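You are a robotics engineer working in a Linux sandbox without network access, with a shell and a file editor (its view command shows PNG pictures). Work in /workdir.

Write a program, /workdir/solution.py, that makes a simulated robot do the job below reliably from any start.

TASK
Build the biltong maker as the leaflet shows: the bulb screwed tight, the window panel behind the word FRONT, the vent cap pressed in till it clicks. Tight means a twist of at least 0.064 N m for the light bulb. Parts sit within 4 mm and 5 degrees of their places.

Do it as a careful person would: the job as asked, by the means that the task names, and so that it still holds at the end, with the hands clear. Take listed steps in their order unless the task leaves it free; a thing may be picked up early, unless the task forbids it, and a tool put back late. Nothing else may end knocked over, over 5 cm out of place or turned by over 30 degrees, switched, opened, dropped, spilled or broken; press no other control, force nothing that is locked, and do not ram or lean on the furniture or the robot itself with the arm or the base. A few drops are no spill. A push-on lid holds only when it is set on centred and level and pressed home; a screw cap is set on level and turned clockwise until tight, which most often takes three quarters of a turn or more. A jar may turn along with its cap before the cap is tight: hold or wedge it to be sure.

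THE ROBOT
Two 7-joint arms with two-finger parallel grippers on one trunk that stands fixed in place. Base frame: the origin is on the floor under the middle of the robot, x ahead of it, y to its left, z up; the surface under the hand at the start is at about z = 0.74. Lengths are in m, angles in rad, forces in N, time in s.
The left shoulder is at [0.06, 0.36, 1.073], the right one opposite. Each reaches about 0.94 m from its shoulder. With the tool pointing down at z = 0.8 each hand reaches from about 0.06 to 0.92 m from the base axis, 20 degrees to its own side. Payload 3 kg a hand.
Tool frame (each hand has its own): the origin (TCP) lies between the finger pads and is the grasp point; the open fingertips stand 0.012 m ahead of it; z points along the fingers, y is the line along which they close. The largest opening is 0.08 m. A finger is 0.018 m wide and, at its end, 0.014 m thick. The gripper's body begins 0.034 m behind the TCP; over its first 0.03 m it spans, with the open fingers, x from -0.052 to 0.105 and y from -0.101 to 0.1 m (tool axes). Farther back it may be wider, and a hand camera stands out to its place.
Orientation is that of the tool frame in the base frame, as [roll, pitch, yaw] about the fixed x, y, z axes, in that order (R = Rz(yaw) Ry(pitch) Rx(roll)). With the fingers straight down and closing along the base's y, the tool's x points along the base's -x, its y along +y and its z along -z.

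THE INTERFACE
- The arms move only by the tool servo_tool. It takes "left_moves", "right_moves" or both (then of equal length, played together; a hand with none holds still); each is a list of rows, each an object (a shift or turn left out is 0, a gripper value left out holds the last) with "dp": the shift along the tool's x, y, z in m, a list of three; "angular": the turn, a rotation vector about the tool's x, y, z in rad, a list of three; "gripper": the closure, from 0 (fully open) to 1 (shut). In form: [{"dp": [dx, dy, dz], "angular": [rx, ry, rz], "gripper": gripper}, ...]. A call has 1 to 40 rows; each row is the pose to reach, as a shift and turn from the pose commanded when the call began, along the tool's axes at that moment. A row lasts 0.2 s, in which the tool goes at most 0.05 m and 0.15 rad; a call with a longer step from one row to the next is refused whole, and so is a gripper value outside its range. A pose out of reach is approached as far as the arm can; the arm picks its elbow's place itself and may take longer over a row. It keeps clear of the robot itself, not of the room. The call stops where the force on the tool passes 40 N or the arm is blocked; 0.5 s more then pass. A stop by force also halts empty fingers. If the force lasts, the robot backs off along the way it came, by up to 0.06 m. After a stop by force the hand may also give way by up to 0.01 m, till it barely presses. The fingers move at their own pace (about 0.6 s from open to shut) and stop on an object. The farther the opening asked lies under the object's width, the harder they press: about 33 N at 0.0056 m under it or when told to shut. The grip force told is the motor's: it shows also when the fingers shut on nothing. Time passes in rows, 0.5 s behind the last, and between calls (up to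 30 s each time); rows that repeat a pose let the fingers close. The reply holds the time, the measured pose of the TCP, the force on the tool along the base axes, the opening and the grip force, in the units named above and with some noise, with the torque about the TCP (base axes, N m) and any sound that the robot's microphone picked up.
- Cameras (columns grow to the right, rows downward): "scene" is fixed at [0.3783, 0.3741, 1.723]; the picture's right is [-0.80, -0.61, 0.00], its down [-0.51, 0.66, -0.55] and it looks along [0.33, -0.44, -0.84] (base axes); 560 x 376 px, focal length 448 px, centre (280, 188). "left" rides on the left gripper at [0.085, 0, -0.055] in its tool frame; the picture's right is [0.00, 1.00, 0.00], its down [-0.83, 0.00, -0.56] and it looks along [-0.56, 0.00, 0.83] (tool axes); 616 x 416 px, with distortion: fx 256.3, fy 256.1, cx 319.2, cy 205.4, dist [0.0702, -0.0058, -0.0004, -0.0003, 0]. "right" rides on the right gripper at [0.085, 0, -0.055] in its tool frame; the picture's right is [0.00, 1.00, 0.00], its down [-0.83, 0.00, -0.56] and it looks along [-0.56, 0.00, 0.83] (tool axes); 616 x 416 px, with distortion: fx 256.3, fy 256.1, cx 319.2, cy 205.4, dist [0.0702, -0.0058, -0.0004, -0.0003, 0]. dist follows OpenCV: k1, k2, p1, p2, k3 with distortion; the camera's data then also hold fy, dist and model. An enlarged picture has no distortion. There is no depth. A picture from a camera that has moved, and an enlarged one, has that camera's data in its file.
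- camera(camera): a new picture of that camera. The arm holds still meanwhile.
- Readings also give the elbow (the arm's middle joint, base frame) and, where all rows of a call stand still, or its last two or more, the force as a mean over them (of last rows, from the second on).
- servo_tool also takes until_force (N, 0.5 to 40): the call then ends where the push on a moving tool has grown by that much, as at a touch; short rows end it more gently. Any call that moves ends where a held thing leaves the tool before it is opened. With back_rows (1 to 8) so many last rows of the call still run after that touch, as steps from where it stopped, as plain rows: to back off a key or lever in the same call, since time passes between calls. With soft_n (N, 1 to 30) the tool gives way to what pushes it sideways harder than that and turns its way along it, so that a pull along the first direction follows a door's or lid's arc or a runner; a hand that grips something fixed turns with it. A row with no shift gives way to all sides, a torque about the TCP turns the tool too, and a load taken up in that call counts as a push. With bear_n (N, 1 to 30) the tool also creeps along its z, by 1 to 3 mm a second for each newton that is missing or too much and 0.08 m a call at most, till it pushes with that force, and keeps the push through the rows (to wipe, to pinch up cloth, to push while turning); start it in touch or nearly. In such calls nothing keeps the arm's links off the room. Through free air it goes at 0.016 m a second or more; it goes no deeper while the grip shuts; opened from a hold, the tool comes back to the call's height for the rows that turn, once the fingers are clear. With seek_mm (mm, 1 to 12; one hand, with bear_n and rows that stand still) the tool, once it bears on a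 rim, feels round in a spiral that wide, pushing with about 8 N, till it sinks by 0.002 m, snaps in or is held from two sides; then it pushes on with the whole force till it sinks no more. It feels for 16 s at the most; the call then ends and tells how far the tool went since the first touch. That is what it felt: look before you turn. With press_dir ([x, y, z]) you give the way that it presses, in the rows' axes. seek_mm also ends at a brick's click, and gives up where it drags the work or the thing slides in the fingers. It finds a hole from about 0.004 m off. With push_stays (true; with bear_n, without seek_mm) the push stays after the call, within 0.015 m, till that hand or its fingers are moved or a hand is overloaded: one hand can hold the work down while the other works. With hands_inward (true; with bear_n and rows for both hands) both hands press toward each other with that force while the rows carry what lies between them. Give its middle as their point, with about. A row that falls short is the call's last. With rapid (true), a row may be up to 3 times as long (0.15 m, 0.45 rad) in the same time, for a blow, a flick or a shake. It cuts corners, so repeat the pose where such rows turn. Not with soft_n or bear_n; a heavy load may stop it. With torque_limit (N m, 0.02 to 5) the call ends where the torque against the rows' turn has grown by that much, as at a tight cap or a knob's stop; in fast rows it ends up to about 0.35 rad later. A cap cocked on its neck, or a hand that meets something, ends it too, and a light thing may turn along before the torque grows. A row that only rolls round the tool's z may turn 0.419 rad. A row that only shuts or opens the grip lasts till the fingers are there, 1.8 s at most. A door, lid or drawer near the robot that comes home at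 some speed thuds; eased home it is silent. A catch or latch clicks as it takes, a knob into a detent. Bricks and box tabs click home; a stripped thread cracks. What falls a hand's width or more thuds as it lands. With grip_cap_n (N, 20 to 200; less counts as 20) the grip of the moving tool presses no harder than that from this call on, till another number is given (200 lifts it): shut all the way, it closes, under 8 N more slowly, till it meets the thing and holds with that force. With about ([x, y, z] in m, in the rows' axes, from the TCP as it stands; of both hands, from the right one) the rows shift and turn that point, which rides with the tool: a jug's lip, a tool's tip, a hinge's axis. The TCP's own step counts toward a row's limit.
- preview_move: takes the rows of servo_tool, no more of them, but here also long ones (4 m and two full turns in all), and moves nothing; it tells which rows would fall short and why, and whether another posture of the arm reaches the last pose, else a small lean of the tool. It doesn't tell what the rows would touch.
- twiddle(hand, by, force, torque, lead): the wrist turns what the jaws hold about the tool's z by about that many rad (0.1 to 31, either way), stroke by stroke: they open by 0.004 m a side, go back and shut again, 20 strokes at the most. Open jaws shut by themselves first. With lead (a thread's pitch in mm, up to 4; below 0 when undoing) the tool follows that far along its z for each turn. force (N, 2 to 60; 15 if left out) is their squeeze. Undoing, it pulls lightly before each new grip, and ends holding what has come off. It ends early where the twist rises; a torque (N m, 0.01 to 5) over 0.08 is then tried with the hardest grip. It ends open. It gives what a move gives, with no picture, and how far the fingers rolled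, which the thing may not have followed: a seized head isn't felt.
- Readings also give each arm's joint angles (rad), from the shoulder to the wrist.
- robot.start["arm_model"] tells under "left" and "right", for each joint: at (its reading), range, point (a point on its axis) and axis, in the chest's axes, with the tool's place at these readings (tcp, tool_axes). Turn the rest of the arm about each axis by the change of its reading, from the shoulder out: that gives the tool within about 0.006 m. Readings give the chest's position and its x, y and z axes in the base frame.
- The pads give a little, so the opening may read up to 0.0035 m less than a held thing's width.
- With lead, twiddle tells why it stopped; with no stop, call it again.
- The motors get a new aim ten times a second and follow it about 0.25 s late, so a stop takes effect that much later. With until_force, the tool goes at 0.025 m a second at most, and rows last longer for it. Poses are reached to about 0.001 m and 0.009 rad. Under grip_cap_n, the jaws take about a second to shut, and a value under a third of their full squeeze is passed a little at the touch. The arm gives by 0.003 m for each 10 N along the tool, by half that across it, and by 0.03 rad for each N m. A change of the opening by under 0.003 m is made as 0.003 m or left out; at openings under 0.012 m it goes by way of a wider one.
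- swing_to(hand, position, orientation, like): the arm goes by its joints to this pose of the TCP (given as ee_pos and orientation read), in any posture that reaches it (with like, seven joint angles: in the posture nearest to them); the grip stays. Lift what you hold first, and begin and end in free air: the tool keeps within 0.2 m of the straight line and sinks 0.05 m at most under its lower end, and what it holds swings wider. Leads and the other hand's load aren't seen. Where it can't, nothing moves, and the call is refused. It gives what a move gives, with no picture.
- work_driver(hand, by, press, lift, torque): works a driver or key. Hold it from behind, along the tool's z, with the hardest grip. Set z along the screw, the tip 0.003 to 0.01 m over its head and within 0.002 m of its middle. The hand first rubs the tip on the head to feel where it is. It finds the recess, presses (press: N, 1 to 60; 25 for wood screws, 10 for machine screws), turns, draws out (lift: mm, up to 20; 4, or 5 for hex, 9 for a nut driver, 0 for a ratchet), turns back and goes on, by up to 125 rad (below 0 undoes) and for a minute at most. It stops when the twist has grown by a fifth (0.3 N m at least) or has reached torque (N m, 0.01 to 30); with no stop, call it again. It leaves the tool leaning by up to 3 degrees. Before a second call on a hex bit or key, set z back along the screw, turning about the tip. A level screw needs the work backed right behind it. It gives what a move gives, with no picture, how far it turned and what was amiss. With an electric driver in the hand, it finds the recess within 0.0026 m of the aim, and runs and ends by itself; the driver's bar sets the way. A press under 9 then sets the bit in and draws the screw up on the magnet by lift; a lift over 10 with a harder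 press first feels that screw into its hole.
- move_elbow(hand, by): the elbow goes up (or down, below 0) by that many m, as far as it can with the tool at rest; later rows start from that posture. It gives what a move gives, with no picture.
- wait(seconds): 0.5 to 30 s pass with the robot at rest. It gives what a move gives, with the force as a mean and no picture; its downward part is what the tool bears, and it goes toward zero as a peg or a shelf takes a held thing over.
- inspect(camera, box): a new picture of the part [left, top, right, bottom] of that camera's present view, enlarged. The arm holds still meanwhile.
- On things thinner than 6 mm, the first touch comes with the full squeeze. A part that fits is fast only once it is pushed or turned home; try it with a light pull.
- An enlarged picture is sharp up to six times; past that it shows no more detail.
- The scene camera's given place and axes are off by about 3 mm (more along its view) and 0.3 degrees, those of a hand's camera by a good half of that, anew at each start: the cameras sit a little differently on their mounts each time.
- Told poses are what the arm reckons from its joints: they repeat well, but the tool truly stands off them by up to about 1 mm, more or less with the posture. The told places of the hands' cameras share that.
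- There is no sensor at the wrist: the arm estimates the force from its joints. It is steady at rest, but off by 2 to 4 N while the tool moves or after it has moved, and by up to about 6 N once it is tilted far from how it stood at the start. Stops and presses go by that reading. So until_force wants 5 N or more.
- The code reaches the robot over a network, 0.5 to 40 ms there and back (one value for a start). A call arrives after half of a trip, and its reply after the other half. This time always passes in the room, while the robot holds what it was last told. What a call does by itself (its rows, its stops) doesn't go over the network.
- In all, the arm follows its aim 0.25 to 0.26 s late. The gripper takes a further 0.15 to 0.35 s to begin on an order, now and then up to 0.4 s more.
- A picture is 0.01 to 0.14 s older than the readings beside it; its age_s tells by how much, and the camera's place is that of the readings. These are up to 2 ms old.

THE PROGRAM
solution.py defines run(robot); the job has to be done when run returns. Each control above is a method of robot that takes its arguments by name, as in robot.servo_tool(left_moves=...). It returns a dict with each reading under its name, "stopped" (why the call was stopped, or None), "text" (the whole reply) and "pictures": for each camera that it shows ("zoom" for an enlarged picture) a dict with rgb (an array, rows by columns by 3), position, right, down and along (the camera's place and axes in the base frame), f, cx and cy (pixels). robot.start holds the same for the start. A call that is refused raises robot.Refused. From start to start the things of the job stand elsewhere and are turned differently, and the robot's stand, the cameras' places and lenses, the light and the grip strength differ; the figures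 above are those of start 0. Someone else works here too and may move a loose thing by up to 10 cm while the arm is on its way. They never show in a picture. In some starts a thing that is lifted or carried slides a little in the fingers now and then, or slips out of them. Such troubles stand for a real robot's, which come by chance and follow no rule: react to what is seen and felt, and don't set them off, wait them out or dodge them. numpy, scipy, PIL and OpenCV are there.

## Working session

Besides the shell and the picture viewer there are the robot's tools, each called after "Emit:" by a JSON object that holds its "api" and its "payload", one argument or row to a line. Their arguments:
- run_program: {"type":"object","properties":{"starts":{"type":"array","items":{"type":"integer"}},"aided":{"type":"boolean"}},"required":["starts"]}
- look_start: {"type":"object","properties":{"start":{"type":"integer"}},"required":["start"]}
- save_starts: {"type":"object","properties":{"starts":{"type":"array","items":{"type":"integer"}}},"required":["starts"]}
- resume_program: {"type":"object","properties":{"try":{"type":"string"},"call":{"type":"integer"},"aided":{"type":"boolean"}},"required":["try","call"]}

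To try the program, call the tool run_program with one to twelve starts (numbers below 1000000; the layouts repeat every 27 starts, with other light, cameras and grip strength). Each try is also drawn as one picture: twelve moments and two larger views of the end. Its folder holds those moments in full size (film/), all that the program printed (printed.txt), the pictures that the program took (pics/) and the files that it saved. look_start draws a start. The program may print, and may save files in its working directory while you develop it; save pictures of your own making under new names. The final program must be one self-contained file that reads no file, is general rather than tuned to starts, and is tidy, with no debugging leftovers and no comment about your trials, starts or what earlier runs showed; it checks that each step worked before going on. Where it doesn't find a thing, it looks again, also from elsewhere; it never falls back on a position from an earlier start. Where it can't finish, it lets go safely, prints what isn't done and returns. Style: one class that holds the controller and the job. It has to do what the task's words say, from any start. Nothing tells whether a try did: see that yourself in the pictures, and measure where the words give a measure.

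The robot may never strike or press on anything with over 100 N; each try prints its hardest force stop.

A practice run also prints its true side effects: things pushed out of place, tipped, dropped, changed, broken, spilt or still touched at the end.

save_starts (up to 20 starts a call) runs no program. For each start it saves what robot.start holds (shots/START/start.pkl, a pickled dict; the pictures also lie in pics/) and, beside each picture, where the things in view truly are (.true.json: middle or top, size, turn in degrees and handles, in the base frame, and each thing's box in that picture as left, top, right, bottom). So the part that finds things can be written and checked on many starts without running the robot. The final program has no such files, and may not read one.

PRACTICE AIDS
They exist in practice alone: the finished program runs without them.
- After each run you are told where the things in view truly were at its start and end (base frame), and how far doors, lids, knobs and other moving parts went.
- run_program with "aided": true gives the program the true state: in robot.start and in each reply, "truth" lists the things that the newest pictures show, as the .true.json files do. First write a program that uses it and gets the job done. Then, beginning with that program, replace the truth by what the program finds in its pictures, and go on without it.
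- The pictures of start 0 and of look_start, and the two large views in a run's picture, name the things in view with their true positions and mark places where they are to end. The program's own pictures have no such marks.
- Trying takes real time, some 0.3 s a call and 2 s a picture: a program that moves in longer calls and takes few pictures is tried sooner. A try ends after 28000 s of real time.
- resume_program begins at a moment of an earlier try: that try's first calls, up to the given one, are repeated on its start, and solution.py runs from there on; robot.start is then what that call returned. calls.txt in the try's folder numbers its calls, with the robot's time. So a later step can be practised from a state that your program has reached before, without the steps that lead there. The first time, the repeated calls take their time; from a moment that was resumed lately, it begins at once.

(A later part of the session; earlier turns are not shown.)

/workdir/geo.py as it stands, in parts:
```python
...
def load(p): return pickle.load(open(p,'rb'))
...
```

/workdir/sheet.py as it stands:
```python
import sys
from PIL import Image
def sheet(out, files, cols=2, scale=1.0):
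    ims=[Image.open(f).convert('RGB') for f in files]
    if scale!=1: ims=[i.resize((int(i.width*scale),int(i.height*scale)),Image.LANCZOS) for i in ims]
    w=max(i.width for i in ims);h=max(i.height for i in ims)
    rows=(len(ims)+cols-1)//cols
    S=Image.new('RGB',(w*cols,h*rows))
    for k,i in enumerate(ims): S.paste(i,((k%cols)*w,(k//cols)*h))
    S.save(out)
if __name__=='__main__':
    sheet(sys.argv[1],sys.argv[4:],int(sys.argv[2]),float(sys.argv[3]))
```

View /workdir/w/a.png

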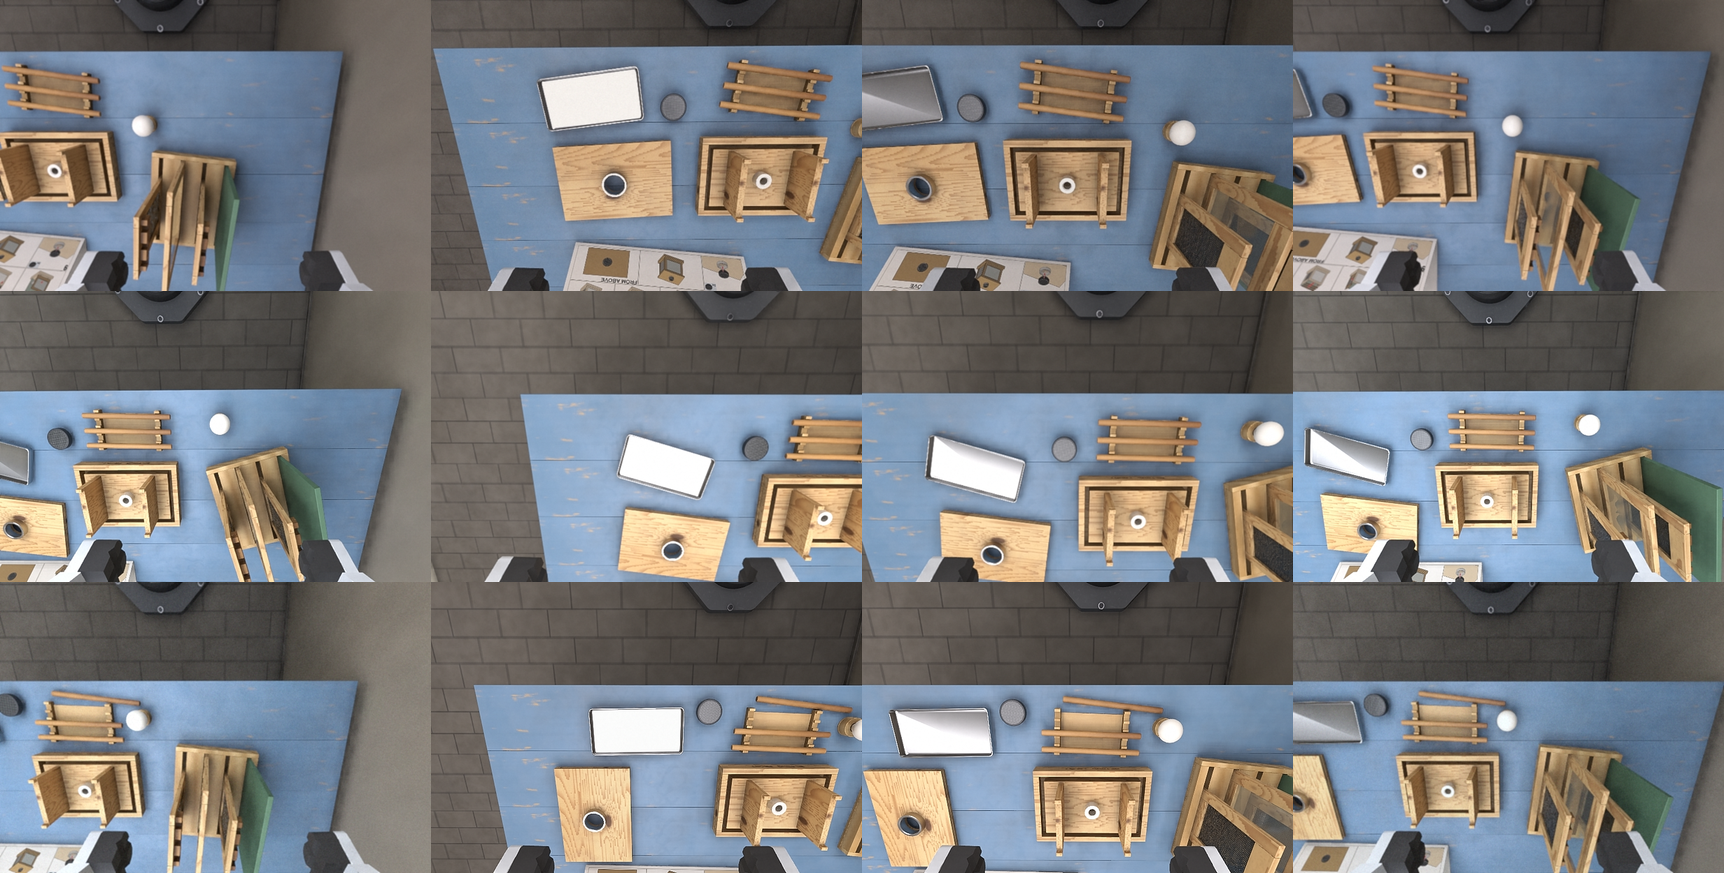

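```bash
cd /workdir && python3 sheet.py w/a.png 2 1.3 runs/004_start0/pics/011_zoom.png runs/004_start0/pics/012_zoom.png runs/004_start0/pics/013_zoom.png runs/004_start0/pics/014_zoom.png; python3 sheet.py w/b.png 3 0.9 runs/008_start0/hand_back.png runs/008_start0/hand_side.png runs/008_start0/grip0.png runs/006_start0/lid_under.png runs/006_start0/collar1.png runs/006_start0/cap1.png; python3 - <<'E'
import pickle
s=pickle.load(open('shots/0/start.pkl','rb'))
for k,v in s.items():
    if k not in('pictures','text'): print(k,v)
E
```

```text
stopped None
t 0.0
left_ee_pos [0.3327, 0.0448, 1.1282]
left_orientation [3.14, -0.001, 3.138]
left_contact_force [0.0, 0.0, 0.0]
left_wrist_torque [0.0, 0.0, 0.0]
left_width 0.08
left_finger_force 0.1
left_joint angles [0.724, -0.44, 0.117, 2.368, 0.054, 1.213, 0.808]
left_elbow [0.008, 0.393, 1.3939]
right_ee_pos [0.5623, -0.3609, 1.0592]
right_orientation [3.141, 0.0, 3.141]
right_contact_force [0.0, 0.0, 0.0]
right_wrist_torque [0.0, 0.0, 0.0]
right_width 0.08
right_finger_force 0.1
right_joint angles [-0.017, -0.12, 0.014, 2.243, 0.002, 1.021, -0.003]
right_elbow [0.1039, -0.36, 1.3968]
chest position [-0.0, 0.0001, 1.073]
chest axes [[1.0, 0.0004, 0.0], [-0.0004, 1.0, 0.0], [0.0, 0.0, 1.0]]
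arm_model {'left': {'at': [0.72501, -0.44, 0.11641, 2.36911, 0.05358, 1.21265, 0.80756], 'range': [[-2.86234, 2.86234], [-1.72788, 1.72788], [-2.86234, 2.86234], [0.10472, 3.03687], [-2.86234, 2.86234], [-0.57596, 3.12414], [-3.64774, 2.07694]], 'point': [[0.06, 0.36, 0.0], [0.06, 0.36, 0.0], [-0.0407, 0.4492, 0.2859], [0.0084, 0.3929, 0.3208], [0.2725, 0.1082, 0.2624], [0.2725, 0.1082, 0.2624], [0.3329, 0.0445, 0.1552]], 'axis': [[0.0, 0.0, -1.0], [0.6631, 0.7485, 0.0], [0.3188, -0.2824, -0.9048], [0.7373, 0.6738, 0.0495], [-0.644, 0.6788, 0.3528], [0.7253, 0.6884, -0.0007], [0.0021, -0.0013, 1.0]], 'slides': [False, False, False, False, False, False, False], 'tcp': [0.3327, 0.0446, 0.0552], 'tool_axes': [[-1.0, 0.0039, 0.0021], [0.0039, 1.0, 0.0012], [-0.0021, 0.0013, -1.0]]}, 'right': {'at': [-0.01693, -0.12113, 0.01414, 2.24188, 0.00157, 1.02067, -0.00401], 'range': [[-2.86234, 2.86234], [-1.72788, 1.72788], [-2.86234, 2.86234], [0.10472, 3.03687], [-2.86234, 2.86234], [-0.57596, 3.12414], [-3.64774, 2.07694]], 'point': [[0.06, -0.36, 0.0], [0.06, -0.36, 0.0], [0.0218, -0.3594, 0.3137], [0.1037, -0.3596, 0.3237], [0.4742, -0.3609, 0.1933], [0.4742, -0.3609, 0.1933], [0.5622, -0.3612, 0.0863]], 'axis': [[0.0, 0.0, 1.0], [0.0169, 0.9999, 0.0], [-0.1208, 0.002, 0.9927], [0.0029, 1.0, -0.0017], [0.8525, -0.0033, -0.5227], [0.0037, 1.0, -0.0003], [0.0002, -0.0003, -1.0]], 'slides': [False, False, False, False, False, False, False], 'tcp': [0.5622, -0.3613, -0.0137], 'tool_axes': [[-1.0, -0.0003, -0.0002], [-0.0003, 1.0, -0.0003], [0.0002, -0.0003, -1.0]]}}
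```

View /workdir/w/a.png

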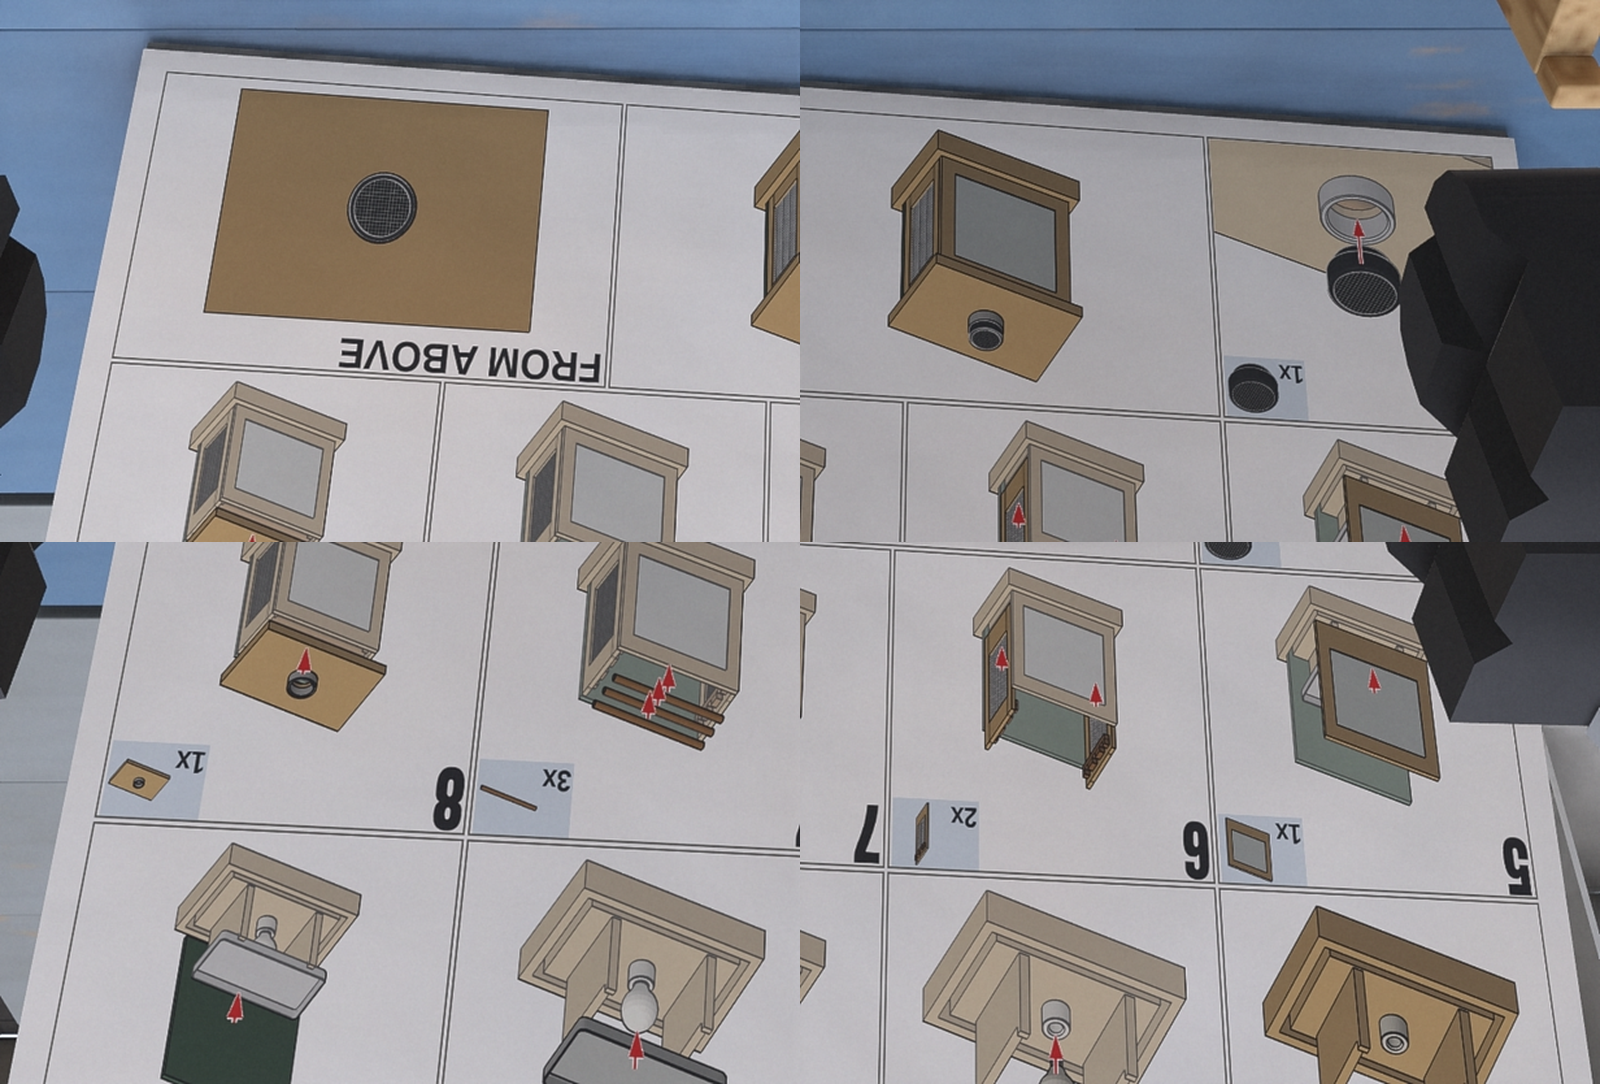

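View /workdir/w/b.png

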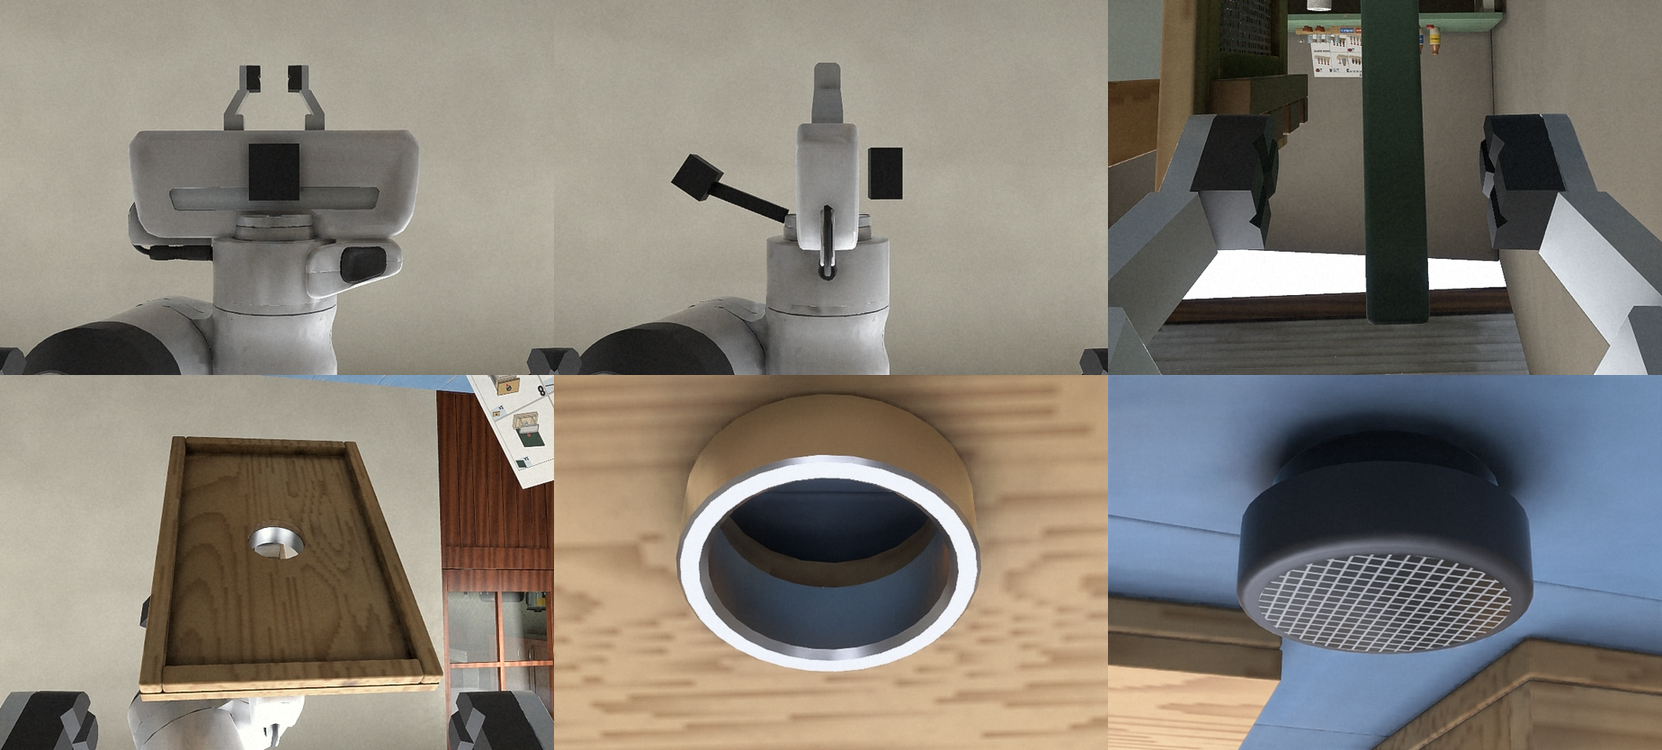

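```bash
cd /workdir && cat > w/col.py <<'E'
import pickle,numpy as np,cv2
def proj(p,X):
    d=np.array(X)-p['position'];z=d@p['along']
    return int(p['cx']+p['f']*(d@p['right'])/z),int(p['cy']+p['f']*(d@p['down'])/z)
for s in (27,28,31,33,34,36):
    d=pickle.load(open(f'runs/009_start{s}/overview.pkl','rb'))
    tr={t['name']:t for t in d['truth']}
    for i in (2,3):
        p=d['pics'][i];L=np.log(cv2.GaussianBlur(p['rgb'].astype('f4'),(0,0),1.2)+8)
        warm=L[...,0]-L[...,2];gr=L[...,1]-(L[...,0]+L[...,2])/2;br=L.mean(2)
        out=f"{s} {p['hand'][0]} "
        m=warm<-0.3;out+=f"table {np.median(warm[m]):.2f},{np.median(gr[m]):.2f},{np.median(br[m]):.2f} "
        m=warm>0.3;out+=f"wood {np.median(warm[m]):.2f},{np.median(gr[m]):.2f},{np.median(br[m]):.2f} "
        for n,dz in(('light bulb',.015),('vent cap',.012),('drip pan',-.005),('back panel',.08)):
            if n in tr:
                u,v=proj(p,np.array(tr[n]['centre'])+[0,0,dz])
                if 0<u<616 and 0<v<416: out+=f"{n.split()[0]} {warm[v,u]:.2f},{gr[v,u]:.2f},{br[v,u]:.2f} "
        print(out)
import json,glob
for s in range(27):
    d=pickle.load(open(f'shots/{s}/start.pkl','rb'))
    o=f"{s} "
    for c in('scene','right'):
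        L=np.log(cv2.GaussianBlur(d['pictures'][c]['rgb'].astype('f4'),(0,0),1.2)+8)
        warm=L[...,0]-L[...,2];br=L.mean(2)
        m=warm<-0.25;o+=f"| {c} table {np.median(warm[m]):.2f},{np.median(br[m]):.2f} "
        m=warm>0.35;o+=f"wood {np.median(warm[m]):.2f},{np.median(br[m]):.2f} "
    print(o,np.round(d['pictures']['scene']['position'],2),np.round(d['left_ee_pos'],2),np.round(d['right_ee_pos'],2))
E
python3 w/col.py
```

```text
27 r table -0.35,-0.00,4.86 wood 0.49,0.04,4.82 light 0.04,-0.00,5.46 vent -0.03,-0.02,4.89 drip 0.00,-0.02,4.97 
27 l table -0.37,-0.01,4.90 wood 0.47,0.03,4.86 light 0.02,-0.01,5.52 vent -0.05,-0.02,4.55 back -0.10,0.20,4.32 
28 r table -0.38,-0.00,4.98 wood 0.46,0.04,4.91 light 0.00,-0.00,5.54 vent -0.07,-0.02,4.73 drip -0.01,0.00,5.56 
28 l table -0.39,-0.00,4.92 wood 0.45,0.04,4.94 light -0.00,-0.00,5.57 vent -0.07,-0.03,4.91 drip -0.02,-0.01,5.52 back -0.12,0.21,4.27 
31 r table -0.41,-0.00,4.94 wood 0.43,0.04,4.95 light -0.04,-0.00,5.54 vent -0.09,-0.03,5.00 drip -0.06,-0.02,5.47 
31 l table -0.34,-0.01,4.91 wood 0.49,0.03,4.89 light 0.03,-0.01,5.52 vent -0.02,-0.03,4.68 drip 0.01,-0.03,4.97 back -0.07,0.21,4.22 
33 r table -0.34,0.01,5.10 wood 0.48,0.05,5.03 light 0.00,0.00,5.57 vent -0.03,-0.02,5.08 drip -0.00,0.00,5.57 
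33 l table -0.38,0.01,5.19 wood 0.43,0.06,5.06 light -0.00,0.00,5.57 vent -0.07,-0.01,5.20 drip -0.02,-0.01,5.43 back -0.11,0.21,4.50 
34 r table -0.33,0.00,5.09 wood 0.48,0.05,5.04 light -0.00,0.00,5.57 vent -0.02,-0.02,5.13 drip -0.00,-0.00,5.56 
34 l table -0.38,0.01,5.00 wood 0.43,0.05,4.95 light -0.03,0.02,5.55 vent -0.08,-0.00,4.76 drip -0.05,-0.01,5.28 back -0.06,-0.01,5.31 
36 r table -0.35,-0.00,5.05 wood 0.46,0.04,5.00 light 0.04,0.00,5.53 vent -0.04,-0.02,5.09 drip -0.02,-0.02,5.13 
36 l table -0.34,0.01,5.02 wood 0.47,0.05,5.00 light 0.02,0.01,5.56 vent -0.03,-0.01,5.03 drip 0.05,0.00,4.97 back -0.07,0.21,4.43 
0 | scene table -0.33,4.76 wood 0.49,4.58 | right table -0.42,5.02 wood 0.47,4.81  [0.38 0.37 1.72] [0.33 0.04 1.13] [ 0.56 -0.36  1.06]
1 | scene table -0.36,5.09 wood 0.46,4.88 | right table -0.38,5.11 wood 0.50,4.90  [0.17 0.51 1.8 ] [0.28 0.57 1.07] [ 0.5  -0.23  1.06]
2 | scene table -0.34,5.04 wood 0.47,4.94 | right table -0.40,5.03 wood 0.48,4.77  [ 0.49 -0.93  1.51] [0.65 0.15 1.13] [ 0.48 -0.3   1.08]
3 | scene table -0.30,5.10 wood 0.53,4.99 | right table -0.38,5.15 wood 0.53,4.91  [ 0.18 -0.92  1.51] [0.53 0.16 1.08] [ 0.53 -0.45  1.13]
4 | scene table -0.34,5.03 wood 0.48,4.88 | right table -0.36,4.98 wood 0.52,4.77  [ 0.06 -0.78  1.42] [0.51 0.12 1.09] [ 0.57 -0.35  1.05]
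5 | scene table -0.38,5.03 wood 0.44,4.92 | right table -0.45,5.01 wood 0.45,4.79  [ 0.12 -0.81  1.44] [0.6  0.15 1.07] [ 0.46 -0.3   1.07]
6 | scene table -0.37,4.90 wood 0.48,4.80 | right table -0.36,5.05 wood 0.51,4.81  [ 0.22 -0.03  1.96] [0.28 0.58 1.13] [ 0.63 -0.2   1.05]
7 | scene table -0.42,5.05 wood 0.43,4.91 | right table -0.42,5.02 wood 0.46,4.75  [ 0.25 -1.58  1.82] [0.58 0.17 1.11] [ 0.53 -0.25  1.06]
8 | scene table -0.41,4.93 wood 0.43,4.73 | right table -0.42,5.10 wood 0.47,4.83  [ 0.05 -1.04  1.66] [0.64 0.2  1.14] [ 0.56 -0.24  1.11]
9 | scene table -0.29,4.90 wood 0.52,4.89 | right table -0.40,5.04 wood 0.48,4.81  [ 0.29 -0.94  1.95] [0.58 0.16 1.12] [ 0.58 -0.27  1.08]
10 | scene table -0.38,4.77 wood 0.46,4.78 | right table -0.36,5.10 wood 0.50,4.89  [ 0.43 -0.26  1.88] [0.66 0.23 1.12] [ 0.56 -0.38  1.09]
11 | scene table -0.28,4.91 wood 0.55,4.66 | right table -0.36,5.02 wood 0.53,4.77  [0.03 0.7  2.08] [0.27 0.58 1.05] [ 0.57 -0.27  1.13]
12 | scene table -0.35,4.83 wood 0.48,4.72 | right table -0.38,5.05 wood 0.50,4.79  [ 0.2  -1.11  2.21] [0.64 0.28 1.13] [ 0.51 -0.24  1.14]
13 | scene table -0.44,4.93 wood 0.39,4.87 | right table -0.41,5.03 wood 0.47,4.77  [0.39 0.1  1.88] [0.55 0.22 1.1 ] [ 0.57 -0.26  1.06]
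14 | scene table -0.35,4.96 wood 0.47,4.84 | right table -0.43,5.10 wood 0.47,4.87  [ 0.12 -0.72  1.46] [0.59 0.19 1.08] [ 0.59 -0.26  1.06]
15 | scene table -0.36,4.72 wood 0.47,4.77 | right table -0.36,5.19 wood 0.52,4.91  [ 0.24 -0.53  1.7 ] [0.41 0.05 1.06] [ 0.54 -0.28  1.05]
16 | scene table -0.28,4.90 wood 0.57,4.67 | right table -0.37,5.13 wood 0.52,4.88  [ 0.05 -0.94  1.73] [0.61 0.21 1.12] [ 0.57 -0.25  1.14]
17 | scene table -0.32,4.97 wood 0.52,4.83 | right table -0.42,5.03 wood 0.49,4.72  [ 0.24 -1.13  1.6 ] [0.62 0.21 1.05] [ 0.46 -0.23  1.04]
18 | scene table -0.32,5.00 wood 0.52,4.80 | right table -0.37,5.09 wood 0.52,4.81  [ 0.11 -1.36  2.01] [0.51 0.12 1.03] [ 0.58 -0.29  1.13]
19 | scene table -0.39,5.00 wood 0.44,4.85 | right table -0.40,5.02 wood 0.49,4.81  [ 0.12 -0.67  1.53] [0.52 0.18 1.07] [ 0.52 -0.24  1.12]
20 | scene table -0.31,4.89 wood 0.52,4.86 | right table -0.38,4.94 wood 0.52,4.70  [ 0.39 -0.    1.89] [0.49 0.19 1.13] [ 0.49 -0.19  1.1 ]
21 | scene table -0.39,4.84 wood 0.44,4.87 | right table -0.41,5.06 wood 0.50,4.83  [ 0.48 -0.01  1.93] [0.5  0.14 1.04] [ 0.61 -0.28  1.13]
22 | scene table -0.38,4.98 wood 0.43,4.95 | right table -0.29,5.06 wood 0.62,4.82  [0.29 0.2  1.98] [0.28 0.58 1.14] [ 0.47 -0.22  1.14]
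23 | scene table -0.36,4.95 wood 0.46,4.78 | right table -0.45,4.99 wood 0.49,4.74  [ 0.11 -0.76  1.52] [0.6  0.17 1.09] [ 0.56 -0.32  1.07]
24 | scene table -0.33,5.00 wood 0.48,5.01 | right table -0.37,5.11 wood 0.53,4.88  [ 0.33 -0.04  1.84] [0.33 0.04 1.12] [ 0.51 -0.46  1.09]
25 | scene table -0.29,4.81 wood 0.51,4.81 | right table -0.31,5.13 wood 0.56,4.88  [ 0.16 -1.16  2.22] [0.55 0.22 1.09] [ 0.57 -0.33  1.09]
26 | scene table -0.33,5.11 wood 0.48,5.01 | right table -0.33,5.20 wood 0.55,4.94  [ 0.49 -0.99  1.46] [0.66 0.16 1.04] [ 0.49 -0.4   1.06]
```

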